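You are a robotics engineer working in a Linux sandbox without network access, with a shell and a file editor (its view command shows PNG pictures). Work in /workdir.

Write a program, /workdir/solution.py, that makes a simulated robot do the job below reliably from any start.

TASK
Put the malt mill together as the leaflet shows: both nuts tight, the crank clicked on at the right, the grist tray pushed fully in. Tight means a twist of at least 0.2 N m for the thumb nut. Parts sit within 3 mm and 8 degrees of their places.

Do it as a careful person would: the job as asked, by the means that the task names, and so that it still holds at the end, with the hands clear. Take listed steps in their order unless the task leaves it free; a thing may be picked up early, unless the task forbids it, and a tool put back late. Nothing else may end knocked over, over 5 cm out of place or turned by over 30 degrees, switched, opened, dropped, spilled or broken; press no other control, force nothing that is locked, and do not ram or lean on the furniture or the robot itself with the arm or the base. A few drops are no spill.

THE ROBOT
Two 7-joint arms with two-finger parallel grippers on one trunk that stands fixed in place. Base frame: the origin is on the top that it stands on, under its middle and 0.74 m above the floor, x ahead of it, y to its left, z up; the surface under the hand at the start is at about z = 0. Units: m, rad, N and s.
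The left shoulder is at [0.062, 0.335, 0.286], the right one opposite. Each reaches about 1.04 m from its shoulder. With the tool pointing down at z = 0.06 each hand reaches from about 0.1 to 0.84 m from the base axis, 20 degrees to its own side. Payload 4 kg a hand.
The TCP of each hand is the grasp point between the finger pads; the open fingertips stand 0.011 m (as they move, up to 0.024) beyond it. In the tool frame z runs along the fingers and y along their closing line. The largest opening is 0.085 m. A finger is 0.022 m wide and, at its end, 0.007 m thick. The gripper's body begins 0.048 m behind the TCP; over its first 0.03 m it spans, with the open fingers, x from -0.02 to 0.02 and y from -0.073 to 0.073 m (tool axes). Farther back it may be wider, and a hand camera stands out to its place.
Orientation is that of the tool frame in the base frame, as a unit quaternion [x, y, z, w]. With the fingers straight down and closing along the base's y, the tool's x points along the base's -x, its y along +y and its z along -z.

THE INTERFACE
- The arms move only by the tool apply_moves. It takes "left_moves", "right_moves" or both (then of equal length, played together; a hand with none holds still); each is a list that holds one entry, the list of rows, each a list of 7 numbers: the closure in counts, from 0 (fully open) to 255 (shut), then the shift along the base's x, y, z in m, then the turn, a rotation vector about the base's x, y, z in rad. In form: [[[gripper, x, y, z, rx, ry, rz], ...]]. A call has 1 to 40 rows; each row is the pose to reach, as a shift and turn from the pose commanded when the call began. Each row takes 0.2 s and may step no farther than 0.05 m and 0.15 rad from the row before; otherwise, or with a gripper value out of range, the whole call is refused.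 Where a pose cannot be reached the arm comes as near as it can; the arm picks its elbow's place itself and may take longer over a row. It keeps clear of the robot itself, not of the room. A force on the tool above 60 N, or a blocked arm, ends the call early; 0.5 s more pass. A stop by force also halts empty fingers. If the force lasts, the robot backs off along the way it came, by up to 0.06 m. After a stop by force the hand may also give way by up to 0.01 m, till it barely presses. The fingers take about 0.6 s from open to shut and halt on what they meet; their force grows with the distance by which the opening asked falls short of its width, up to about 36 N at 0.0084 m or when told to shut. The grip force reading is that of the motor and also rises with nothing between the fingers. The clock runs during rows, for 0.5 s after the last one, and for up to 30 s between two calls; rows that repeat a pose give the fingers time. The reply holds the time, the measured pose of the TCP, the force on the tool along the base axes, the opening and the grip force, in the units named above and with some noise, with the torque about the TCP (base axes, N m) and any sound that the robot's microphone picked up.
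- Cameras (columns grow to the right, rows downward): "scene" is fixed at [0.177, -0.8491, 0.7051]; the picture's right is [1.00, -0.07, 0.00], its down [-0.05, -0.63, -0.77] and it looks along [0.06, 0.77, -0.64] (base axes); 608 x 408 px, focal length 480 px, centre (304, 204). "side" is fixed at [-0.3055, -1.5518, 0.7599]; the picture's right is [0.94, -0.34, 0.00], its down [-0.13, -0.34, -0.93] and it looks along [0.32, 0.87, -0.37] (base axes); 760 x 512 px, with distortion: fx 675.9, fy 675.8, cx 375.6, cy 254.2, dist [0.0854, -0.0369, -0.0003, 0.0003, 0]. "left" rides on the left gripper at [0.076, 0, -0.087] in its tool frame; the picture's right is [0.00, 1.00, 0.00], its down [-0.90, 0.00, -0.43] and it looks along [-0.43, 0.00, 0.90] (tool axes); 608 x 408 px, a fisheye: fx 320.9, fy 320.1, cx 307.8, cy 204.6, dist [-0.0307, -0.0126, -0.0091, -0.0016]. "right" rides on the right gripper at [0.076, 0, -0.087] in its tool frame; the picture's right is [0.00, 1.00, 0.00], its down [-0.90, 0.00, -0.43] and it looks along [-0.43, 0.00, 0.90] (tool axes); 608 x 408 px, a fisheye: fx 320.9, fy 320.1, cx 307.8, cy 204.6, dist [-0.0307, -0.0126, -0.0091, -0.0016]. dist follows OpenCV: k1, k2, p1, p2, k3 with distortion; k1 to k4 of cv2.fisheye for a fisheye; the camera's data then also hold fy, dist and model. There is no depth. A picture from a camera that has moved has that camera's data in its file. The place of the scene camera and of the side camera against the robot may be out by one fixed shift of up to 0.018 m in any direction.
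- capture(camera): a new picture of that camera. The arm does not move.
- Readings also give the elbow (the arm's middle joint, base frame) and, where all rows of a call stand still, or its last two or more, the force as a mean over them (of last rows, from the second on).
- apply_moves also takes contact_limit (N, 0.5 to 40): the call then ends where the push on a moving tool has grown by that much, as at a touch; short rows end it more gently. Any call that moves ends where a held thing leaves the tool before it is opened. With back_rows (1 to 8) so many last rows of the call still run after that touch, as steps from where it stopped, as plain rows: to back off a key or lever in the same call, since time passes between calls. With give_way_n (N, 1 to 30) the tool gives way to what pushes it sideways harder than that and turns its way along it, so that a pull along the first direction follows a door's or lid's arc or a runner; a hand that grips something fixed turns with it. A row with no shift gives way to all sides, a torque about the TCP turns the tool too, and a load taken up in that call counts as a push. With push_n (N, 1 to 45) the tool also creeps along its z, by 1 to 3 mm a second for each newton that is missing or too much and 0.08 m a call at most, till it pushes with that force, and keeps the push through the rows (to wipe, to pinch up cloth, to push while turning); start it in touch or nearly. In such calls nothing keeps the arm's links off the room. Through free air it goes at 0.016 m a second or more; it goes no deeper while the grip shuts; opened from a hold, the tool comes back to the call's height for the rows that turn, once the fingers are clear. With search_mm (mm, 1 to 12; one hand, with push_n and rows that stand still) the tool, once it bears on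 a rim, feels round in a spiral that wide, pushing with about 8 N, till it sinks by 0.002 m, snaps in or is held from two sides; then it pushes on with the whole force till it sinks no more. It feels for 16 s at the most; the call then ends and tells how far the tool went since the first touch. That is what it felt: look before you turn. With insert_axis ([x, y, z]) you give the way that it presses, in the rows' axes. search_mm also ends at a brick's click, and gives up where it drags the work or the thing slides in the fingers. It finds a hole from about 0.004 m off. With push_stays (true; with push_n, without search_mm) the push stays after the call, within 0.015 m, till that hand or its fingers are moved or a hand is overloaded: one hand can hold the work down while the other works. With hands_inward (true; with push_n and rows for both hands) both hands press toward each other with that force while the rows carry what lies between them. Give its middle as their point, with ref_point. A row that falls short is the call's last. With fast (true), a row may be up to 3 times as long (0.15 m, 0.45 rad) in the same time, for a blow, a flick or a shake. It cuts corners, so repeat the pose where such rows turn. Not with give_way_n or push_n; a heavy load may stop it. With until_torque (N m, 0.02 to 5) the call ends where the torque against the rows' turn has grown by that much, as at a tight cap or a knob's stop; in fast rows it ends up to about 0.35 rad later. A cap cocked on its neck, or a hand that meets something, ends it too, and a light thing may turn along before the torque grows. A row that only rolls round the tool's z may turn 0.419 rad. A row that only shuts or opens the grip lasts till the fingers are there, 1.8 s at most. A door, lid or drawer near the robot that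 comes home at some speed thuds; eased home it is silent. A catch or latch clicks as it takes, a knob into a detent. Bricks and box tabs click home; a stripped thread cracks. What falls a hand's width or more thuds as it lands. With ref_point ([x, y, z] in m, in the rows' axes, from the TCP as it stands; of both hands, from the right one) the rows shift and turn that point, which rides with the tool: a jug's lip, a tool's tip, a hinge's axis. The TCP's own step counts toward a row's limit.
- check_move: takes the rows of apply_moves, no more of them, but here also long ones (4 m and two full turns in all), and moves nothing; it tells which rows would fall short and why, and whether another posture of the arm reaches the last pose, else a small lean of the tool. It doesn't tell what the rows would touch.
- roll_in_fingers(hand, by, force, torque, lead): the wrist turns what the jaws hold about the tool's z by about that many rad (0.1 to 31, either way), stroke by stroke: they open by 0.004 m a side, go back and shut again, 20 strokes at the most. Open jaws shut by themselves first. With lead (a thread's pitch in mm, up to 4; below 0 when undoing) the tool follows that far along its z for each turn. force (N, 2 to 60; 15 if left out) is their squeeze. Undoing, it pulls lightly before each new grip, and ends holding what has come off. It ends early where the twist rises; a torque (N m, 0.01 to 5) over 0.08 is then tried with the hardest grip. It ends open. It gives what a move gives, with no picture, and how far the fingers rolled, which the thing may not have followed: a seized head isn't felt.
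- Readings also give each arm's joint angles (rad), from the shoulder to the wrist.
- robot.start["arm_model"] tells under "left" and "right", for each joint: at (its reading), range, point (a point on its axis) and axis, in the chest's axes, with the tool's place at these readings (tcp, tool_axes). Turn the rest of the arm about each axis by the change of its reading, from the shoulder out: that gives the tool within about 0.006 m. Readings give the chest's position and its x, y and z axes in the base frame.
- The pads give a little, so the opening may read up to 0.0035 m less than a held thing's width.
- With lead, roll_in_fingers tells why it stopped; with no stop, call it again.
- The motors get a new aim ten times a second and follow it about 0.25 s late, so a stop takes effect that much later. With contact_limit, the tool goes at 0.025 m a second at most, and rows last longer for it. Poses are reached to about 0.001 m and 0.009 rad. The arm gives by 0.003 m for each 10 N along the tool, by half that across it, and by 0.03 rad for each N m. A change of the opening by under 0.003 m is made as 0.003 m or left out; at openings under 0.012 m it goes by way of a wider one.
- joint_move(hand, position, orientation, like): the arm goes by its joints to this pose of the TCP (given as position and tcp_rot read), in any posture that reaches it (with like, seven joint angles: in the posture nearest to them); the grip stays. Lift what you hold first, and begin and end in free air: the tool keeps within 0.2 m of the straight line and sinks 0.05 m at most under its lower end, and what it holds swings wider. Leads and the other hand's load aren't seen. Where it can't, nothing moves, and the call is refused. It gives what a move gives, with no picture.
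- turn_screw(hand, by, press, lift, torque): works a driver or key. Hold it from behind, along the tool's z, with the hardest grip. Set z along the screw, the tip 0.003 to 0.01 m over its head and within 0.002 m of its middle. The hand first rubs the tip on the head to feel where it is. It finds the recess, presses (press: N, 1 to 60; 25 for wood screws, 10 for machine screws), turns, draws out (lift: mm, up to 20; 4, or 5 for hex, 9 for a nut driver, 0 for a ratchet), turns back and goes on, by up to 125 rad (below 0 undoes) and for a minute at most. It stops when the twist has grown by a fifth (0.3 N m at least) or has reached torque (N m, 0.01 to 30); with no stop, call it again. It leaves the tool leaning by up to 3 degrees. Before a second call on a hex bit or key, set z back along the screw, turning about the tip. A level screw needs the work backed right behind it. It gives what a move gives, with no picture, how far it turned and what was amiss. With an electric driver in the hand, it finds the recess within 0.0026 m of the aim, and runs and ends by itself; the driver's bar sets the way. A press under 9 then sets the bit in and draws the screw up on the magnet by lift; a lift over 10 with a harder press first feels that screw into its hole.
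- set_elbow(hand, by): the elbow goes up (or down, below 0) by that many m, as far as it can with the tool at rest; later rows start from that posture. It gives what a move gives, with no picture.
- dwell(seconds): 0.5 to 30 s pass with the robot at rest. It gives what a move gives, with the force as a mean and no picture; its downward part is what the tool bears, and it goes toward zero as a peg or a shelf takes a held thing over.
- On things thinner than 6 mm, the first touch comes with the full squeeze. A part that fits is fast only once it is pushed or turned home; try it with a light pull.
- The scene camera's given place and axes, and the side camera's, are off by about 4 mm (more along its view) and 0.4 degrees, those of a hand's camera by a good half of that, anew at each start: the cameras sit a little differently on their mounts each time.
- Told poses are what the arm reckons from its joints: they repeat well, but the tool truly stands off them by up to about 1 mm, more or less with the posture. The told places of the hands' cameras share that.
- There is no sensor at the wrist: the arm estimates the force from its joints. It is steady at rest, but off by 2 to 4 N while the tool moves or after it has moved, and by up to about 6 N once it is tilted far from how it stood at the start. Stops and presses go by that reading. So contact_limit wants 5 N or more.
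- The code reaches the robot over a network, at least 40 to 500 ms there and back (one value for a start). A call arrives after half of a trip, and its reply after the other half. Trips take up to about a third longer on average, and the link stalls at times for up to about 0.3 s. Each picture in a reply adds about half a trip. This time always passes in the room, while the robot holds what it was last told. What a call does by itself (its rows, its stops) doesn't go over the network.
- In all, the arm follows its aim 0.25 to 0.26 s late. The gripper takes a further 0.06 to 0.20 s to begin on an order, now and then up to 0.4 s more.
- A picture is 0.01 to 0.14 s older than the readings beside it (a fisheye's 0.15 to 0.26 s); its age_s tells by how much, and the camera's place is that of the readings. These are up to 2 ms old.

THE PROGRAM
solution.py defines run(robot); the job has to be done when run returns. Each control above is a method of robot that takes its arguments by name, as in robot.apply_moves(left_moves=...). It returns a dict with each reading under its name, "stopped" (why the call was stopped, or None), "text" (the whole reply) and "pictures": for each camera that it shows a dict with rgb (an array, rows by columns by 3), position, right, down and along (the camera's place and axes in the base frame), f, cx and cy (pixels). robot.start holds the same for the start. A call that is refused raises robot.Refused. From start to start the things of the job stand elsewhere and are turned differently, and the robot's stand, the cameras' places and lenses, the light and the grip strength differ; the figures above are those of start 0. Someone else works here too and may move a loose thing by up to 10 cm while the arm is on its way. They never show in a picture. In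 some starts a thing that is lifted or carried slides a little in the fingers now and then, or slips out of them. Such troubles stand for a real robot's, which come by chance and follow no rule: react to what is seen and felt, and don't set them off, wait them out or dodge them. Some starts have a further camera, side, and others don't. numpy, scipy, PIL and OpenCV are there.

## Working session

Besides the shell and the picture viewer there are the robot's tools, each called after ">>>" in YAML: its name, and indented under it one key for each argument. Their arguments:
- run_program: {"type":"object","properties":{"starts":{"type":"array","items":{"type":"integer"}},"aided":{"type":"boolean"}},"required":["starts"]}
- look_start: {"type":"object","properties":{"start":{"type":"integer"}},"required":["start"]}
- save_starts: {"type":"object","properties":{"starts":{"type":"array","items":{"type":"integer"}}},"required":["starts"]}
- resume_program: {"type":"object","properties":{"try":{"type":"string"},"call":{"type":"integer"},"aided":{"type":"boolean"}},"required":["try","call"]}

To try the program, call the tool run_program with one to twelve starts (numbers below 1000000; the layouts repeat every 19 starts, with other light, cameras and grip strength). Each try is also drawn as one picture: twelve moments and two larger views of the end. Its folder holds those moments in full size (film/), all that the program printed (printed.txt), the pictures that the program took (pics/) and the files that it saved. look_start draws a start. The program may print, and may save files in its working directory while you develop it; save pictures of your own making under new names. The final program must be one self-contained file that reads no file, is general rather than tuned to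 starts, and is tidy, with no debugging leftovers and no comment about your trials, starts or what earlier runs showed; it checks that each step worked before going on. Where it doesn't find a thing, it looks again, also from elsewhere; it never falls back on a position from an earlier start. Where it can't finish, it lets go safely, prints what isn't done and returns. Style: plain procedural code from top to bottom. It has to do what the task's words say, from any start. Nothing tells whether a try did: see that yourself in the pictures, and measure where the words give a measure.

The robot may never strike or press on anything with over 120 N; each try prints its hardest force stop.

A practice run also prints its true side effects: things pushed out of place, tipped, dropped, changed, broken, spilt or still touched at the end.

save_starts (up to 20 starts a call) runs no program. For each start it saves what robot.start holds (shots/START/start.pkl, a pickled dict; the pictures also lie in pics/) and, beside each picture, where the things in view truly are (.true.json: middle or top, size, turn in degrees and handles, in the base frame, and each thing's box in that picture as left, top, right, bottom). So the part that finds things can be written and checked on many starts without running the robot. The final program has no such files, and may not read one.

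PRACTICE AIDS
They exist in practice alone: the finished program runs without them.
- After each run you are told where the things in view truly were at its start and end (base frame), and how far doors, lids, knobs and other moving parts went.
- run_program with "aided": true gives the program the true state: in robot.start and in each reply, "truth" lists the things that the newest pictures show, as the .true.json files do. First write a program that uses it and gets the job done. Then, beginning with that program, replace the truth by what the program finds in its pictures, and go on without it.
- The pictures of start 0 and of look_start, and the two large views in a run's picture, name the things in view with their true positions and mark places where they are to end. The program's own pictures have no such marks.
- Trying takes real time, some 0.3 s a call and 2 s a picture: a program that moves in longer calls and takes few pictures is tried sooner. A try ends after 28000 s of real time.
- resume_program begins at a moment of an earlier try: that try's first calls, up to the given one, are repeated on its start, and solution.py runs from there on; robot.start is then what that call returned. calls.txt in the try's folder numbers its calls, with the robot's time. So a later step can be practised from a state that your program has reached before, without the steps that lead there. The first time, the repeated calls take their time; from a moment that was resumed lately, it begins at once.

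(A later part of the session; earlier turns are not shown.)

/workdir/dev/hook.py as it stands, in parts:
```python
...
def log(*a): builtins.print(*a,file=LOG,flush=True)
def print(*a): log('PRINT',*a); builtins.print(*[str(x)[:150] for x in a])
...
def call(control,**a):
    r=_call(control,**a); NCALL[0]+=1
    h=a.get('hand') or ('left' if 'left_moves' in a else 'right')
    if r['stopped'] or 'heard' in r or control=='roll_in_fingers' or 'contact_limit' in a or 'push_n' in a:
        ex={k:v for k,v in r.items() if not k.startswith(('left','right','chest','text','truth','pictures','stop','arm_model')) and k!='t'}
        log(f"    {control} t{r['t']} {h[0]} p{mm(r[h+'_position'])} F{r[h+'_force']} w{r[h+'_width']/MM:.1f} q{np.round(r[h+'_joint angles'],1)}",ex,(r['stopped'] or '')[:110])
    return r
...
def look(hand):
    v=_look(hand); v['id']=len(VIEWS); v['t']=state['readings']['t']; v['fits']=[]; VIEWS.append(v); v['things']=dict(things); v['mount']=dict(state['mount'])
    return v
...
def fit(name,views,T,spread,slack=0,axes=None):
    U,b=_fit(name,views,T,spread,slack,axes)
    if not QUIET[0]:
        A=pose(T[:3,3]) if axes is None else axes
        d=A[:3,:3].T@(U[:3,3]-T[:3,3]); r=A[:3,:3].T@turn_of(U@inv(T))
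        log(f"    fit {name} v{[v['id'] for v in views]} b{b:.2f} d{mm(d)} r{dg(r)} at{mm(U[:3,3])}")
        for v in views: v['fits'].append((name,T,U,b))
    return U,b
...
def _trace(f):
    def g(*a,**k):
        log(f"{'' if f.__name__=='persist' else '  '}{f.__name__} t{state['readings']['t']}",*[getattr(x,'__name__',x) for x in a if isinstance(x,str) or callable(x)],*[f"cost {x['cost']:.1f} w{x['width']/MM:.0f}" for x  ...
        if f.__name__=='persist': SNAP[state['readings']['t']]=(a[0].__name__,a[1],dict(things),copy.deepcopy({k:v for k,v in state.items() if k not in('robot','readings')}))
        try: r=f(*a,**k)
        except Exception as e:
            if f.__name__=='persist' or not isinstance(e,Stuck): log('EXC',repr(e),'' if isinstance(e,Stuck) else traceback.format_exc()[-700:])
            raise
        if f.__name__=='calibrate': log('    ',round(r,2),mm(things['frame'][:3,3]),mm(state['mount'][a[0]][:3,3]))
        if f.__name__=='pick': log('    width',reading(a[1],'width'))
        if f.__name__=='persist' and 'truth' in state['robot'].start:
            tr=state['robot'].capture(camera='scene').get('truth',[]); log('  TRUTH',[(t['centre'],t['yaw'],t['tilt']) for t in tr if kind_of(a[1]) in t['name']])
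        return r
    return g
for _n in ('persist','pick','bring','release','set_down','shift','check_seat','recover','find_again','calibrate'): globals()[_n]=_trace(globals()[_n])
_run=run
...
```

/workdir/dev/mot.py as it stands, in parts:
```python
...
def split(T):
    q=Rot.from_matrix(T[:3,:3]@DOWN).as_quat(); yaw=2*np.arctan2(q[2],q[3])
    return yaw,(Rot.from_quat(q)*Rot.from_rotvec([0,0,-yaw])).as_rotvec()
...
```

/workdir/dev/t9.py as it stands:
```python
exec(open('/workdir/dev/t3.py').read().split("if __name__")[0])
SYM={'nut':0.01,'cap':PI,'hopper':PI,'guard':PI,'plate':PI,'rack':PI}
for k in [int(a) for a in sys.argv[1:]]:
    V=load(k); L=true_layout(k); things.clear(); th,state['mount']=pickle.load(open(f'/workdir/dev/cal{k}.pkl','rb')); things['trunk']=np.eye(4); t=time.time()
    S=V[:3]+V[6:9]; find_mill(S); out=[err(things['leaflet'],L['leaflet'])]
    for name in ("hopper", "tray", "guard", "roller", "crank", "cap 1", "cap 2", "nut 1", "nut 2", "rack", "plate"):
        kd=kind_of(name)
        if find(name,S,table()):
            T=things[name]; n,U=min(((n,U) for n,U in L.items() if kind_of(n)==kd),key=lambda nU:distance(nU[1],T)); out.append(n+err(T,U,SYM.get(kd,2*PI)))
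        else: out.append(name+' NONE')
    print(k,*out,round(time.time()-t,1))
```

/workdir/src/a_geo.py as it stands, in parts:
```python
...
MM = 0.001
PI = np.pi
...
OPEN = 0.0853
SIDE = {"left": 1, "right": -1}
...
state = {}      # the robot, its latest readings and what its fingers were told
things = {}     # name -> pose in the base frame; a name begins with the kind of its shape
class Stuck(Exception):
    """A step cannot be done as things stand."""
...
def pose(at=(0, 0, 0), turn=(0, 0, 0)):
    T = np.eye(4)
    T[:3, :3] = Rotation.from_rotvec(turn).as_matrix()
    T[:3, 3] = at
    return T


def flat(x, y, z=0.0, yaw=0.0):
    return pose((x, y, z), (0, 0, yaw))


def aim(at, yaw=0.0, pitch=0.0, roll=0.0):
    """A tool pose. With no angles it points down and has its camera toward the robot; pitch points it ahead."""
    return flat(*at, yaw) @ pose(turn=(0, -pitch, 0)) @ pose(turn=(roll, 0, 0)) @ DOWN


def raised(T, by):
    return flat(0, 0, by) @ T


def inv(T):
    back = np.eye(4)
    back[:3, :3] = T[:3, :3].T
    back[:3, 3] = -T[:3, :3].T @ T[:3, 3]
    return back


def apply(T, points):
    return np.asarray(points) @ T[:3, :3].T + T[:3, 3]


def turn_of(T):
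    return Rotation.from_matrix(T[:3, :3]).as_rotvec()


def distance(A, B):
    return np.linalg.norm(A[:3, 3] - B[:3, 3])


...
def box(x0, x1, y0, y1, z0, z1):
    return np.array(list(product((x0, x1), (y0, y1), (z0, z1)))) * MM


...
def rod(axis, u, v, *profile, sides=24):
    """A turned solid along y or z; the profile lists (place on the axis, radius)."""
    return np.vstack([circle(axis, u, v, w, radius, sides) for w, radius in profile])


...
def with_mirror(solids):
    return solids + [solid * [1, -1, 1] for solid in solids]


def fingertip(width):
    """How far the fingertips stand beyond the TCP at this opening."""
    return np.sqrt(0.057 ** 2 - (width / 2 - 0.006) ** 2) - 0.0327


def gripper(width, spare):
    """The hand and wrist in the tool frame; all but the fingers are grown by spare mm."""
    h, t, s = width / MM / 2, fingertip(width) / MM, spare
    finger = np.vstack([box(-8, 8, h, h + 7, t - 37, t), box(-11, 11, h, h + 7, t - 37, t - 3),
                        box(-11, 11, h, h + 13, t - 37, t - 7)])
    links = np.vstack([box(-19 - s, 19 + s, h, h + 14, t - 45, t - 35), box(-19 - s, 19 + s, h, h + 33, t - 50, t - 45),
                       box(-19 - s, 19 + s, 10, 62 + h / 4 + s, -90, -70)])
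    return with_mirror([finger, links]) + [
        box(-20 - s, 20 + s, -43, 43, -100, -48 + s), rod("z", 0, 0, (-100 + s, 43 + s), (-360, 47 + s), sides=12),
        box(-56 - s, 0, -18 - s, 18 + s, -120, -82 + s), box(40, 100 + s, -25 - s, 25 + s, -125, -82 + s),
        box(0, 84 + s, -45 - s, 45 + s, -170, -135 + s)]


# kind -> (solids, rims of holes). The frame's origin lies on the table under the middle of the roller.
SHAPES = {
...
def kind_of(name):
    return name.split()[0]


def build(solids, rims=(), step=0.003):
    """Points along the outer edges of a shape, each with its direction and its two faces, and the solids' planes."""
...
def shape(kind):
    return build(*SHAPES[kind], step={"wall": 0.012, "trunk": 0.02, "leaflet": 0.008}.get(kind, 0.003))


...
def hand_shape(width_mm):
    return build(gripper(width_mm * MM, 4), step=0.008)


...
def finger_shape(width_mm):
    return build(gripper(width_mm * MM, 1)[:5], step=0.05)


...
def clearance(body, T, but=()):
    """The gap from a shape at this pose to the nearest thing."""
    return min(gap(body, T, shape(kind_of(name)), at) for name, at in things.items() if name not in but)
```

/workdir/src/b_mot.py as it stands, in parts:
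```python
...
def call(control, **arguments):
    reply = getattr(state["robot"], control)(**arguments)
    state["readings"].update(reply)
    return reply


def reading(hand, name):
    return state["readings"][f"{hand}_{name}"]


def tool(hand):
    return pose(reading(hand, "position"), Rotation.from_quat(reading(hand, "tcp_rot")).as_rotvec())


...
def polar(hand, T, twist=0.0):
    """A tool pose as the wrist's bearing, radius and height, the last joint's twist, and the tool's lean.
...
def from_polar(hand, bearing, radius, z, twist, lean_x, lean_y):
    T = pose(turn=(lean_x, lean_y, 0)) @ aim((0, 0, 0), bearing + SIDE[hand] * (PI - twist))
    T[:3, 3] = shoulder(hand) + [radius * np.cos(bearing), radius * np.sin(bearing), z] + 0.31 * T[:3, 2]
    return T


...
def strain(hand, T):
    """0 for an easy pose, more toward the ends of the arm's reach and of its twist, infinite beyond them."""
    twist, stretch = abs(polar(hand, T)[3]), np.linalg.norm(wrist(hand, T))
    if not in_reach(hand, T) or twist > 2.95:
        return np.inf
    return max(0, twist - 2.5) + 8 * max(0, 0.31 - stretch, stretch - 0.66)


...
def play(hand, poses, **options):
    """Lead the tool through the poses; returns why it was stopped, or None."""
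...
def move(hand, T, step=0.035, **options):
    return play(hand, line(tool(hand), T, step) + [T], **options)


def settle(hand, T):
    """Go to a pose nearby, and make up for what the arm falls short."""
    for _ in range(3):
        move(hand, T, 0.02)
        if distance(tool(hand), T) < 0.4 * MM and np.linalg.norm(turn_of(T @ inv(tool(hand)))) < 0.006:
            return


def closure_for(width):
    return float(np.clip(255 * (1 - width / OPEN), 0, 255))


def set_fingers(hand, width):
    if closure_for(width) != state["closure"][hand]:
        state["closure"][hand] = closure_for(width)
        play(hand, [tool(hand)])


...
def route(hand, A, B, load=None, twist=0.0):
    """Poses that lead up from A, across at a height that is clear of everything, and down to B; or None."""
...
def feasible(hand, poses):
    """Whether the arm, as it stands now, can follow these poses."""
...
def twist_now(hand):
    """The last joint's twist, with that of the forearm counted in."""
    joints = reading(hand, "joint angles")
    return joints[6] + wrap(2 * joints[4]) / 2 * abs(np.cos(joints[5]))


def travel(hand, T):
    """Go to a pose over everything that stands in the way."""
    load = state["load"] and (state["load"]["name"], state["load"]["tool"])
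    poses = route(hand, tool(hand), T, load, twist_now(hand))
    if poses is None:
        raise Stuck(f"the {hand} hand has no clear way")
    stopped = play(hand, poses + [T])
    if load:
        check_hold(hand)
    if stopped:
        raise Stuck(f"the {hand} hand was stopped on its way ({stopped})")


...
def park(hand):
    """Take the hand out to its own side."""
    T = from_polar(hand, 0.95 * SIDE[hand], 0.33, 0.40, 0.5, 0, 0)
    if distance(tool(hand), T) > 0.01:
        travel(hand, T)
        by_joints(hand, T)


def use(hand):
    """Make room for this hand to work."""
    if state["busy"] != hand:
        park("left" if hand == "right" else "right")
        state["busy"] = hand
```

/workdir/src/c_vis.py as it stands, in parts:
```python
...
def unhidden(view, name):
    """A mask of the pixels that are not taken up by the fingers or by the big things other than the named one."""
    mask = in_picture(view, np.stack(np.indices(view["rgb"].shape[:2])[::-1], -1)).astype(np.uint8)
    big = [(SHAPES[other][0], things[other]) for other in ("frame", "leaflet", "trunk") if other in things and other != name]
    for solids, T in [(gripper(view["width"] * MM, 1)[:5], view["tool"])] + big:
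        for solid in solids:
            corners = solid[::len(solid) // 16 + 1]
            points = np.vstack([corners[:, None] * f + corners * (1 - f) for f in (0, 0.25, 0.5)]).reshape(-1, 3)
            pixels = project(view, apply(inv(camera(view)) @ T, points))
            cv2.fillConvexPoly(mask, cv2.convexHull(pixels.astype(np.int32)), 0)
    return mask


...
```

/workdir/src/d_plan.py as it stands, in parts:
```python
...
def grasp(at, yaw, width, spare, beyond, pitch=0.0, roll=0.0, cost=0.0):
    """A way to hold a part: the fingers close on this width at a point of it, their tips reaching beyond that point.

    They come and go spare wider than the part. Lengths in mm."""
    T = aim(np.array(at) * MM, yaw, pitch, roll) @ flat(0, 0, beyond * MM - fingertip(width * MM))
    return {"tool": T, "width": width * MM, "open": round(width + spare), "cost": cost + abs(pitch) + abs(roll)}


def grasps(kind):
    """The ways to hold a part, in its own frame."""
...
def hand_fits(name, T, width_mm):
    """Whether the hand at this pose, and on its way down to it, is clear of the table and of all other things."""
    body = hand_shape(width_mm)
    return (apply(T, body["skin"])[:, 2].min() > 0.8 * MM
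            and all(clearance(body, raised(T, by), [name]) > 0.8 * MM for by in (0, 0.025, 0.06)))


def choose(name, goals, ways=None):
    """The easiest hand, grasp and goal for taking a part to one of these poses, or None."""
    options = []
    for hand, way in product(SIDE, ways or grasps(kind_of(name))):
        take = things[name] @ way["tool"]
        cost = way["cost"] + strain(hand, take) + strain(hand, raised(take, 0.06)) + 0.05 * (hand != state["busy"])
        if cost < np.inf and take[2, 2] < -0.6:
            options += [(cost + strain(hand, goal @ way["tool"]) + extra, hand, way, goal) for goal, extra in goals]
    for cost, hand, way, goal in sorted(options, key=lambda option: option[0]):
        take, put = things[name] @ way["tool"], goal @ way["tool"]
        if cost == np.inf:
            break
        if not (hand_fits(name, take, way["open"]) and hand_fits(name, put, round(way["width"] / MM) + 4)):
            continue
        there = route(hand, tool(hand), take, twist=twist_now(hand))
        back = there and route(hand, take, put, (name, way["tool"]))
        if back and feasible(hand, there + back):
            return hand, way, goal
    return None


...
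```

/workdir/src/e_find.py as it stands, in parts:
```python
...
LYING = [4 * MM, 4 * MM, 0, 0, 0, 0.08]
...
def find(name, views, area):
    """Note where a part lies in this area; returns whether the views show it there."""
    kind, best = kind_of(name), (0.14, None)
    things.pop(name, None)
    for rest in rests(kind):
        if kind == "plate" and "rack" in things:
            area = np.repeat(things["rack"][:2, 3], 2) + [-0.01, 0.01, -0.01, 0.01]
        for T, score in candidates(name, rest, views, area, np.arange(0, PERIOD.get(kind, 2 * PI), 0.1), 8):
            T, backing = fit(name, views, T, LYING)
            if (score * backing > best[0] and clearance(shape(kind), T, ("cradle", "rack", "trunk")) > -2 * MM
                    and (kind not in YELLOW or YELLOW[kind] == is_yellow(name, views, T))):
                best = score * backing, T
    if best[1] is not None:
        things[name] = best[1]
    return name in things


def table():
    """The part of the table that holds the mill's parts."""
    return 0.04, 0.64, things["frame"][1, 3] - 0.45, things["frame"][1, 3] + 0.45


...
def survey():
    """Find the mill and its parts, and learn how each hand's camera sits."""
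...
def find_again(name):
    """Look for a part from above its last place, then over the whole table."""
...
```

View /workdir/pics/v.png

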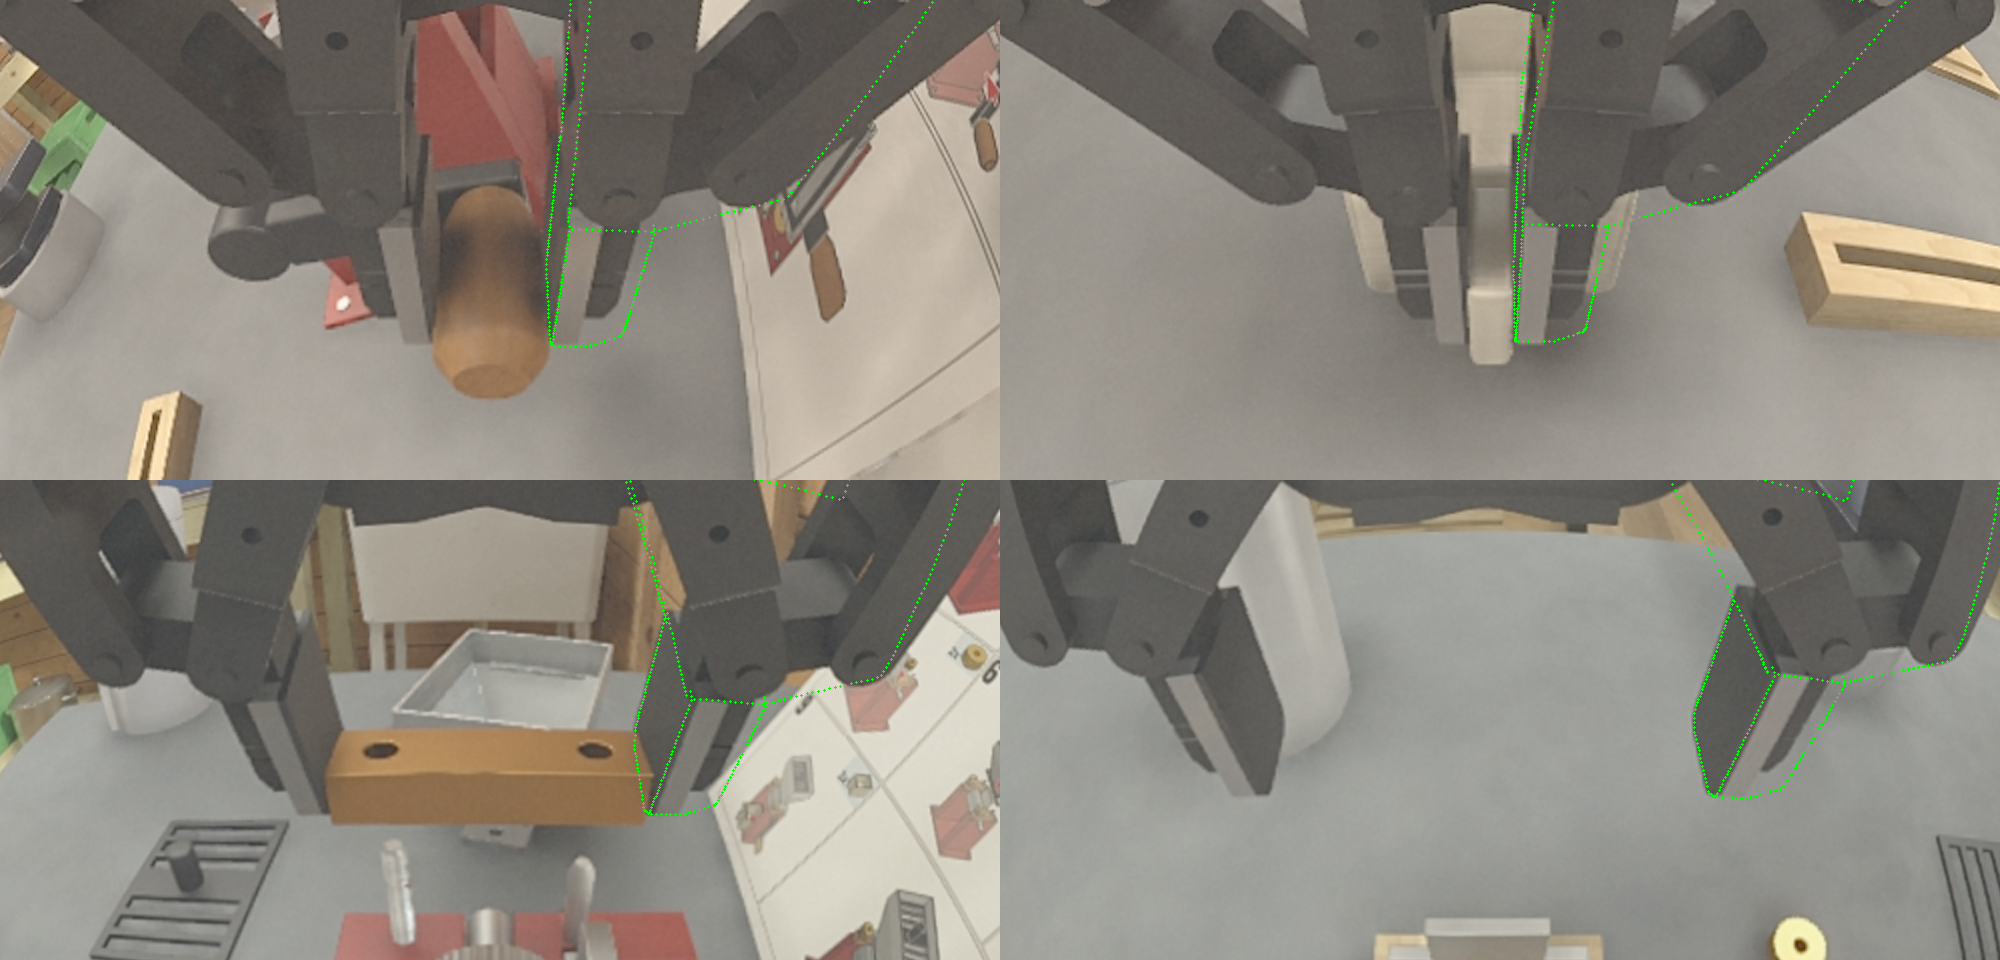

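```bash
cd /workdir && python3 - <<'EOF'
p='/workdir/src/a_geo.py'; s=open(p).read()
a=s.index('def gripper('); b=s.index('# kind -> (solids')
s=s[:a]+'''def fingers(width, x):
    """The fingers, their links and the palm in the tool frame; links and palm reach x mm from the closing plane."""
    h, t = width / MM / 2, fingertip(width) / MM
    finger = np.vstack([box(-8, 8, h, h + 7, t - 37, t), box(-11, 11, h, h + 7, t - 37, t - 3),
                        box(-11, 11, h, h + 13, t - 37, t - 7)])
    links = np.vstack([box(-x, x, h, h + 14, t - 45, t - 35), box(-x, x, h, h + 33, t - 50, t - 45),
                       box(-x, x, 10, 66 + h / 4, -90, -70)])
    return with_mirror([finger, links]) + [box(-x, x, -43, 43, -100, -44)]


WRIST = [rod("z", 0, 0, (-96, 47), (-360, 51), sides=12), box(-60, 0, -22, 22, -120, -78),
         box(40, 104, -29, 29, -125, -78), box(0, 88, -49, 49, -170, -131)]

'''+s[b:]
s=s.replace('build(gripper(width_mm * MM, 4), step=0.008)','build(fingers(width_mm * MM, 23) + WRIST, step=0.008)').replace('build(gripper(width_mm * MM, 1)[:5], step=0.05)','build(fingers(width_mm * MM, 10), step=0.05)')
open(p,'w').write(s)
p='/workdir/src/c_vis.py'; s=open(p).read()
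s=s.replace('gripper(view["width"] * MM, 1)[:5]','fingers(view["width"] * MM, 13)'); open(p,'w').write(s)

p='/workdir/src/d_plan.py'; s=open(p).read()
a=s.index('def choose(')
s=s[:a]+'''def choose(name, goals):
    """The easiest hand, grasp and goal for taking a part to one of these (pose, cost), or None."""
    options, barred = [], set()
    for hand, way in product(SIDE, grasps(kind_of(name))):
        take = things[name] @ way["tool"]
        cost = way["cost"] + strain(hand, take) + strain(hand, raised(take, 0.06)) + 0.05 * (hand != state["busy"])
        if cost < np.inf and take[2, 2] < -0.6:
            options += [(cost + strain(hand, goal @ way["tool"]) + extra, hand, way, goal) for goal, extra in goals]
    for cost, hand, way, goal in sorted(options, key=lambda option: option[0]):
        take, put = things[name] @ way["tool"], goal @ way["tool"]
        if cost == np.inf or (hand, id(way)) in barred or not hand_fits(name, put, round(way["width"] / MM) + 4):
            continue
        there = hand_fits(name, take, way["open"]) and route(hand, tool(hand), take, twist=twist_now(hand))
        back = there and route(hand, take, put, (name, way["tool"]))
        if back:
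            use(hand)
            if feasible(hand, there + back):
                return hand, way, goal
        if not there or (back and not feasible(hand, there)):
            barred.add((hand, id(way)))
    return None


def free_spots(name):
    """Poses on the table, well away from all other things, to which a part may be shifted for a better grasp."""
    body = shape(kind_of(name))
    spots = [(flat(x, y, -body["low"][2], yaw), abs(y) + abs(x - 0.3) + abs(yaw) / 10)
             for x, y, yaw in product((0.22, 0.3, 0.38, 0.46), np.arange(-0.24, 0.25, 0.06), (0, PI / 2, -PI / 2))]
    return [(T, cost) for T, cost in spots
            if distance(T, things[name]) > 0.06 and clearance(body, T, [name]) > 0.035]
'''
open(p,'w').write(s)
p='/workdir/src/e_find.py'; s=open(p).read()
s=s.replace('(0.14, None)','(0.16, None)').replace('things["frame"][1, 3] - 0.45','things["frame"][1, 3] - 0.42'); open(p,'w').write(s)
EOF
cat > src/f_job.py <<'EOF'


# ---------------------------------------------------------------- taking and putting

IN_HAND = [2 * MM, 0.4 * MM, 1.5 * MM, 0.015, 0.05, 0.015]
SEATED = [2 * MM, 2 * MM, 1.5 * MM, 0.03, 0.03, 0.03]
UNDER = np.array([0.0, 0.0, -1.0])


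def push(hand, end, way, beyond=0.012, limit=10):
    """Go slowly to a pose and beyond it along a direction, till the tool meets something; returns how far it is short."""
    move(hand, flat(*way * beyond) @ end, 0.005, contact_limit=limit)
    return (end - tool(hand))[:3, 3] @ way


def frame_shift(view):
    """How the frame stands in this view against its noted pose, which makes up for the arm's own small error."""
    T, backing = fit("frame", [view], things["frame"], [1.2 * MM, 1.2 * MM, 0.5 * MM, 0, 0, 0.004], 6)
    return T @ inv(things["frame"]) if backing > 0.3 else np.eye(4)


def pick(name, hand, way):
    """Look at a part from above, and lift it."""
    set_fingers(hand, OPEN)
    travel(hand, raised(things[name] @ way["tool"], 0.09))
    T, backing = fit(name, [look(hand)], things[name], LYING[:5] + [0.08 * (kind_of(name) != "nut")], 12)
    if backing < (0.2 if name == "roller" else 0.33):
        raise Stuck("it is not where it was")
    things[name], grip = T, T @ way["tool"]
    set_fingers(hand, way["open"] * MM)
    move(hand, raised(grip, 0.04))
    if push(hand, grip, UNDER, 0) > 3 * MM:
        raise Stuck("the fingers met something on their way down")
    set_fingers(hand, 0)
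    if not max(way["width"] / 2, way["width"] - 4 * MM) < reading(hand, "width") < way["width"] + 3 * MM:
        raise Stuck("the fingers did not close on it as they should")
    missed = (inv(grip) @ tool(hand))[:3, 3] * [1, 0, 1]
    state["load"] = {**way, "name": name, "from": T, "tool": way["tool"] @ pose(missed)}
    move(hand, raised(tool(hand), 0.03), 0.015)
    check_hold(hand)


def take(name, goals):
    """Pick a part up in a way that serves for one of the goals, after shifting it if need be; returns hand and goal."""
    plan = choose(name, goals)
    if plan is None:
        plan = choose(name, free_spots(name))
        if plan is None:
            raise Stuck("no hand can take it")
        pick(name, *plan[:2])
        set_down(plan[0], plan[2])
        plan = choose(name, goals)
    if plan is None:
        raise Stuck("no grasp serves for its seat")
    pick(name, *plan[:2])
    return plan[0], plan[2]


def bring(hand, goal, off):
    """Carry the load to this shift off its goal, and line it up by sight; returns the tool's pose at the goal."""
    load, name = state["load"], state["load"]["name"]
    travel(hand, flat(*off) @ goal @ load["tool"])
    for _ in range(3):
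        view = look(hand)
        T, backing = fit(name, [view], things[name], IN_HAND, 14, view["tool"])
        if backing > 0.25:
            things[name], load["tool"] = T, inv(T) @ view["tool"]
        end = frame_shift(view) @ goal @ load["tool"]
        near = distance(tool(hand), flat(*off) @ end) < 3 * MM
        settle(hand, flat(*off) @ end)
        check_hold(hand)
        if near:
            break
    return end


def insert(hand, goal, off, beyond=0.012):
    """Lead the load to its goal from this shift off it; where it catches, feel for the way in, then look again."""
    way = -off / np.linalg.norm(off)
    for _ in range(3):
        end = bring(hand, goal, off)
        if push(hand, end, way, beyond) > 2.5 * MM:
            play(hand, [tool(hand)] * 2, search_mm=3, push_n=10, insert_axis=way.tolist())
        check_hold(hand)
        short = (end - tool(hand))[:3, 3] @ way
        if short < 2.5 * MM:
            return
        move(hand, flat(*off + way * short) @ tool(hand), 0.015)
    raise Stuck("it does not go in")


def release(hand, away=(0, 0, 0.07)):
    """Open the fingers as far as there is room, and draw them back."""
    load, T = state["load"], tool(hand)
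    things[load["name"]], state["load"] = T @ inv(load["tool"]), None
    least = round(load["width"] / MM) + 4
    set_fingers(hand, MM * next((mm for mm in range(load["open"], least, -2) if hand_fits(load["name"], T, mm)), least))
    move(hand, flat(*away) @ T, 0.02)


def set_down(hand, spot):
    push(hand, bring(hand, spot, -0.03 * UNDER), UNDER)
    release(hand)


def check_seat(hand, name, goal):
    """Look at a part that was let go, and make sure that it sits on its seat."""
    set_fingers(hand, OPEN)
    view = look(hand)
    things[name], backing = fit(name, [view], goal, SEATED, 8)
    error = inv(frame_shift(view) @ goal) @ things[name]
    if backing < 0.25 or np.linalg.norm(error[:3, 3]) > 3 * MM or np.linalg.norm(turn_of(error)) > 0.1:
        raise Stuck("it does not sit on its seat")
    things[name] = goal


# ---------------------------------------------------------------- the steps of the leaflet

# kind -> (its seats in the frame in mm, its turns there, the height from which it is lowered)
SEATS = {"roller": ([(0, 0, 91.5)], [0], 0.04), "plate": ([(21, 0, 68)], [0, PI], 0.045),
         "cap": ([(0, 40, 98), (0, -40, 98)], [0, PI], 0.042),
         "nut": ([(-21, 40, 116), (-21, -40, 116)], np.arange(8) * PI / 4, 0.024),
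         "hopper": ([(21, 0, 110)], [0, PI], 0.028), "guard": ([(21, 0, 174)], [0, PI], 0.034)}


def lower_in(name):
    """Lower a part onto a free seat of its kind."""
    places, yaws, height = SEATS[kind_of(name)]
    twins = [T for other, T in things.items() if other != name and kind_of(other) == kind_of(name)]
    goals = [things["frame"] @ flat(*np.array(at) * MM, yaw) for at, yaw in product(places, yaws)]
    hand, goal = take(name, [(T, 0) for T in goals if all(distance(T, twin) > 0.015 for twin in twins)])
    insert(hand, goal, -height * UNDER)
    release(hand)
    check_seat(hand, name, goal)


def spin(hand, T, start, end):
    """Roll the tool about its axis, from one clockwise angle off this pose to another."""
    play(hand, [T @ flat(0, 0, 0, angle) for angle in np.linspace(start, end, int(abs(end - start) / 0.38) + 2)[1:]])


def tighten(name):
    """Run a nut down its stud with a light grip, then twist it firmly and test that twist."""
    hand, (x, y, z) = state["busy"], things[name][:3, 3]
    T = from_polar(hand, *polar(hand, aim((x, y, z + 3 * MM + fingertip(0.025))))[:3], 0, 0, 0)
    travel(hand, raised(T, 0.06))
    T[:2, 3] = fit(name, [look(hand)], things[name], [1.5 * MM, 1.5 * MM, 0, 0, 0, 0], 8)[0][:2, 3]
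    set_fingers(hand, 0.035)
    if push(hand, T, UNDER, 0) > 3 * MM:
        raise Stuck("the fingers met something on their way down")
    spin(hand, T, 0, -2.2)
    for _ in range(8):
        set_fingers(hand, 0.021)
        spin(hand, T, -2.2, 2.2)
        set_fingers(hand, 0.035)
        T = raised(T, -0.7 * MM)
        spin(hand, T, 2.2, -2.2)
    for _ in range(4):
        call("roll_in_fingers", hand=hand, by=3.0, force=60, torque=0.45, lead=1.0)
        stopped = call("roll_in_fingers", hand=hand, by=0.8, force=60, torque=0.25, lead=1.0)["stopped"]
        state["closure"][hand] = closure_for(0.038)
        if "twist" in (stopped or ""):
            break
        spin(hand, T, 1.6, -2.2)
    else:
        raise Stuck("it does not come tight")
    move(hand, raised(tool(hand), 0.07), 0.02)
    check_seat(hand, name, things["frame"] @ flat(*(inv(things["frame"]) @ things[name])[:2, 3], 0.11))


def on_shaft(angle):
    """The crank's pose on the shaft; at angle 0 it hangs straight down."""
    return things["frame"] @ pose((0, -0.055, 0.0915), (0, PI / 2 + angle, 0))


def click_on(name):
    """Push the crank onto the roller's shaft till it clicks."""
    way = things["frame"][:3, 1]
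    hand, goal = take(name, [(on_shaft(angle - PI / 2), abs(angle) / 2) for angle in (0, 0.2, -0.2)])
    state["readings"].pop("heard", None)
    insert(hand, goal, -0.032 * way)
    for limit in (20, 26, 32):
        if "snap" not in state["readings"].get("heard", ""):
            push(hand, tool(hand), way, 0.04, limit)
    if "snap" not in state["readings"].get("heard", ""):
        raise Stuck("it does not click")
    release(hand, (0, -0.05, 0.01))
    things[name] = on_shaft(0)


def let_hang(name):
    """Bring the crank's handle straight under the shaft, as the leaflet shows it."""
    def round_handle(angle):
        return aim(apply(on_shaft(angle), (0.06, -0.045, 0)), PI / 2, 0.55) @ flat(0, 0, 0.005 - fingertip(0.022))

    hand, before = "right", flat(0, -0.05, 0.02)
    use(hand)
    set_fingers(hand, OPEN)
    travel(hand, before @ round_handle(0))
    for _ in range(3):
        view = look(hand)
        T, backing = max((fit(name, [view], on_shaft(angle), [MM, 2 * MM, MM, 0, 0.1, 0], 6, on_shaft(0))
                          for angle in np.linspace(-0.45, 0.45, 7)), key=lambda found: found[1])
        angle = turn_of(inv(on_shaft(0)) @ T)[1]
        if backing < 0.25:
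            raise Stuck("it does not hang on the shaft")
        if abs(angle) < 0.05:
            return
        set_fingers(hand, 0.045)
        move(hand, before @ round_handle(angle))
        move(hand, round_handle(angle), 0.005, contact_limit=10)
        set_fingers(hand, 0.022)
        move(hand, round_handle(0), 0.005)
        set_fingers(hand, 0.045)
        move(hand, before @ round_handle(0), 0.02)
        set_fingers(hand, OPEN)
    raise Stuck("it does not hang straight")


def slide_in(name):
    """Set the tray into the frame's opening."""
    hand, goal = take(name, [(things["frame"] @ flat(-0.027, 0, 0.01), 0)])
    insert(hand, goal, -0.072 * things["frame"][:3, 0], 0)
    push(hand, tool(hand), UNDER, 0.018)
    release(hand, (-0.03, 0, 0.04))


def push_home(name):
    """Push the tray in with shut fingers till it stops."""
    hand, way = state["busy"], things["frame"][:3, 0]
    T = things["frame"] @ aim((-0.0795, 0, 0.016), 0, 0.2) @ flat(0, 0, -fingertip(0))
    set_fingers(hand, 0)
    travel(hand, flat(*-0.045 * way) @ T)
    short = push(hand, T, way, limit=12)
    move(hand, flat(-0.04, 0, 0.03) @ T, 0.02)
    check_seat(hand, name, things["frame"] @ flat(0.001, 0, 0.004))
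    if short > 2 * MM:
        raise Stuck("it stopped short")


STEPS = [(lower_in, "roller"), (lower_in, "plate"), (lower_in, "cap 1"), (lower_in, "cap 2"),
         (lower_in, "nut 1"), (tighten, "nut 1"), (lower_in, "nut 2"), (tighten, "nut 2"),
         (lower_in, "hopper"), (lower_in, "guard"), (click_on, "crank"), (let_hang, "crank"),
         (slide_in, "tray"), (push_home, "tray")]


def free_hand():
    """Put back what the busy hand holds, and take it up out of the way."""
    hand = state["busy"]
    if state["load"]:
        set_down(hand, state["load"]["from"])
    else:
        set_fingers(hand, min(OPEN, reading(hand, "width") + 0.01))
        move(hand, raised(tool(hand), 0.05), 0.02)


def persist(step, name):
    if name not in things:
        find_again(name)
    for _ in range(4):
        try:
            return step(name)
        except Stuck as trouble:
            print(f"{name}: {trouble}")
            free_hand()
            find_again(name)
    raise Stuck("it went wrong too often")


def run(robot):
    things.clear()
    things["trunk"] = np.eye(4)
    state.update(robot=robot, readings=dict(robot.start), busy=None, load=None, mount={hand: np.eye(4) for hand in SIDE},
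                 closure={hand: closure_for(robot.start[f"{hand}_width"]) for hand in SIDE})
    steps = list(STEPS)
    try:
        survey()
        while steps:
            persist(*steps[0])
            steps.pop(0)
        print("The mill is put together.")
    except (Stuck, robot.Refused) as trouble:
        print(f"Not done ({trouble}):", ", ".join(dict.fromkeys(name for _, name in steps)))
    for hand in SIDE:
        park(hand)
EOF
python3 - <<'EOF'
p='/workdir/src/b_mot.py'; s=open(p).read()
s=s.replace('''def travel(hand, T):''','''def check_hold(hand):
    """Make sure that the fingers still hold their load, and note where it is."""
    load = state["load"]
    things[load["name"]] = tool(hand) @ inv(load["tool"])
    if reading(hand, "width") < load["width"] / 2:
        state["load"] = None
        raise Stuck("it slipped out of the fingers")


def travel(hand, T):''')
open(p,'w').write(s)
p='/workdir/dev/hook.py'; s=open(p).read()
s=s.replace("'shift','check_seat','recover',","'check_seat','free_hand',")
s=s.replace("(r['stopped'] or '')[:110])","'touch' if 'force on the tool changed' in (r['stopped'] or '') else (r['stopped'] or '')[:150])\n        if 'search_mm' in a: log('      ',[l for l in r['text'].split('\\n') if not l.startswith(('left','right','chest','t:'))])")
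s=s.replace("f\"    {control} t","f\"    {control[:5]} t")
s=s.replace("log('    width',reading(a[1],'width'))","log('    width',reading(a[1],'width'),'grip',reading(a[1],'grip_force'))")
open(p,'w').write(s)
EOF
echo "exec(open('/workdir/dev/hook.py').read())" > solution.py; cd /tmp && python3 -c "exec(open('/workdir/dev/hook.py').read())"; python3 -m pyflakes --version; cd /workdir; python3 dev/t9.py 22 26
```

```text
22 (0.1,-0.7,-0.2) hopper(-0.2,-0.6,-0.1) tray(-2.0,2.8,-0.9) guard(-0.2,-1.1,-0.2) roller(-2.9,0.5,-1.3) crank(-3.2,0.8,0.5) cap 1(-0.2,-1.0,0.1) cap 2(-0.9,-1.0,-0.3) nut 2(0.2,-0.8,-0.0) nut 1(-0.0,-1.1,0.1) rack(-2.1,0.1,-0.2) plate(-1.4,1.4,-0.3) 10.4
26 (1.7,-1.3,-0.3) hopper(1.4,-0.7,0.1) tray(-0.3,-0.9,-0.6) guard(0.8,-0.8,0.2) roller(-0.7,-0.2,-0.8) crank(-0.4,-0.3,0.1) cap 1(0.9,-0.3,0.2) cap 2(0.7,-0.7,0.4) nut 1(0.9,0.0,0.1) nut 2(0.6,-0.5,0.0) rack(0.2,0.1,-0.2) plate(0.3,0.4,-0.2) 10.2
python3.13: No module named pyflakes
```

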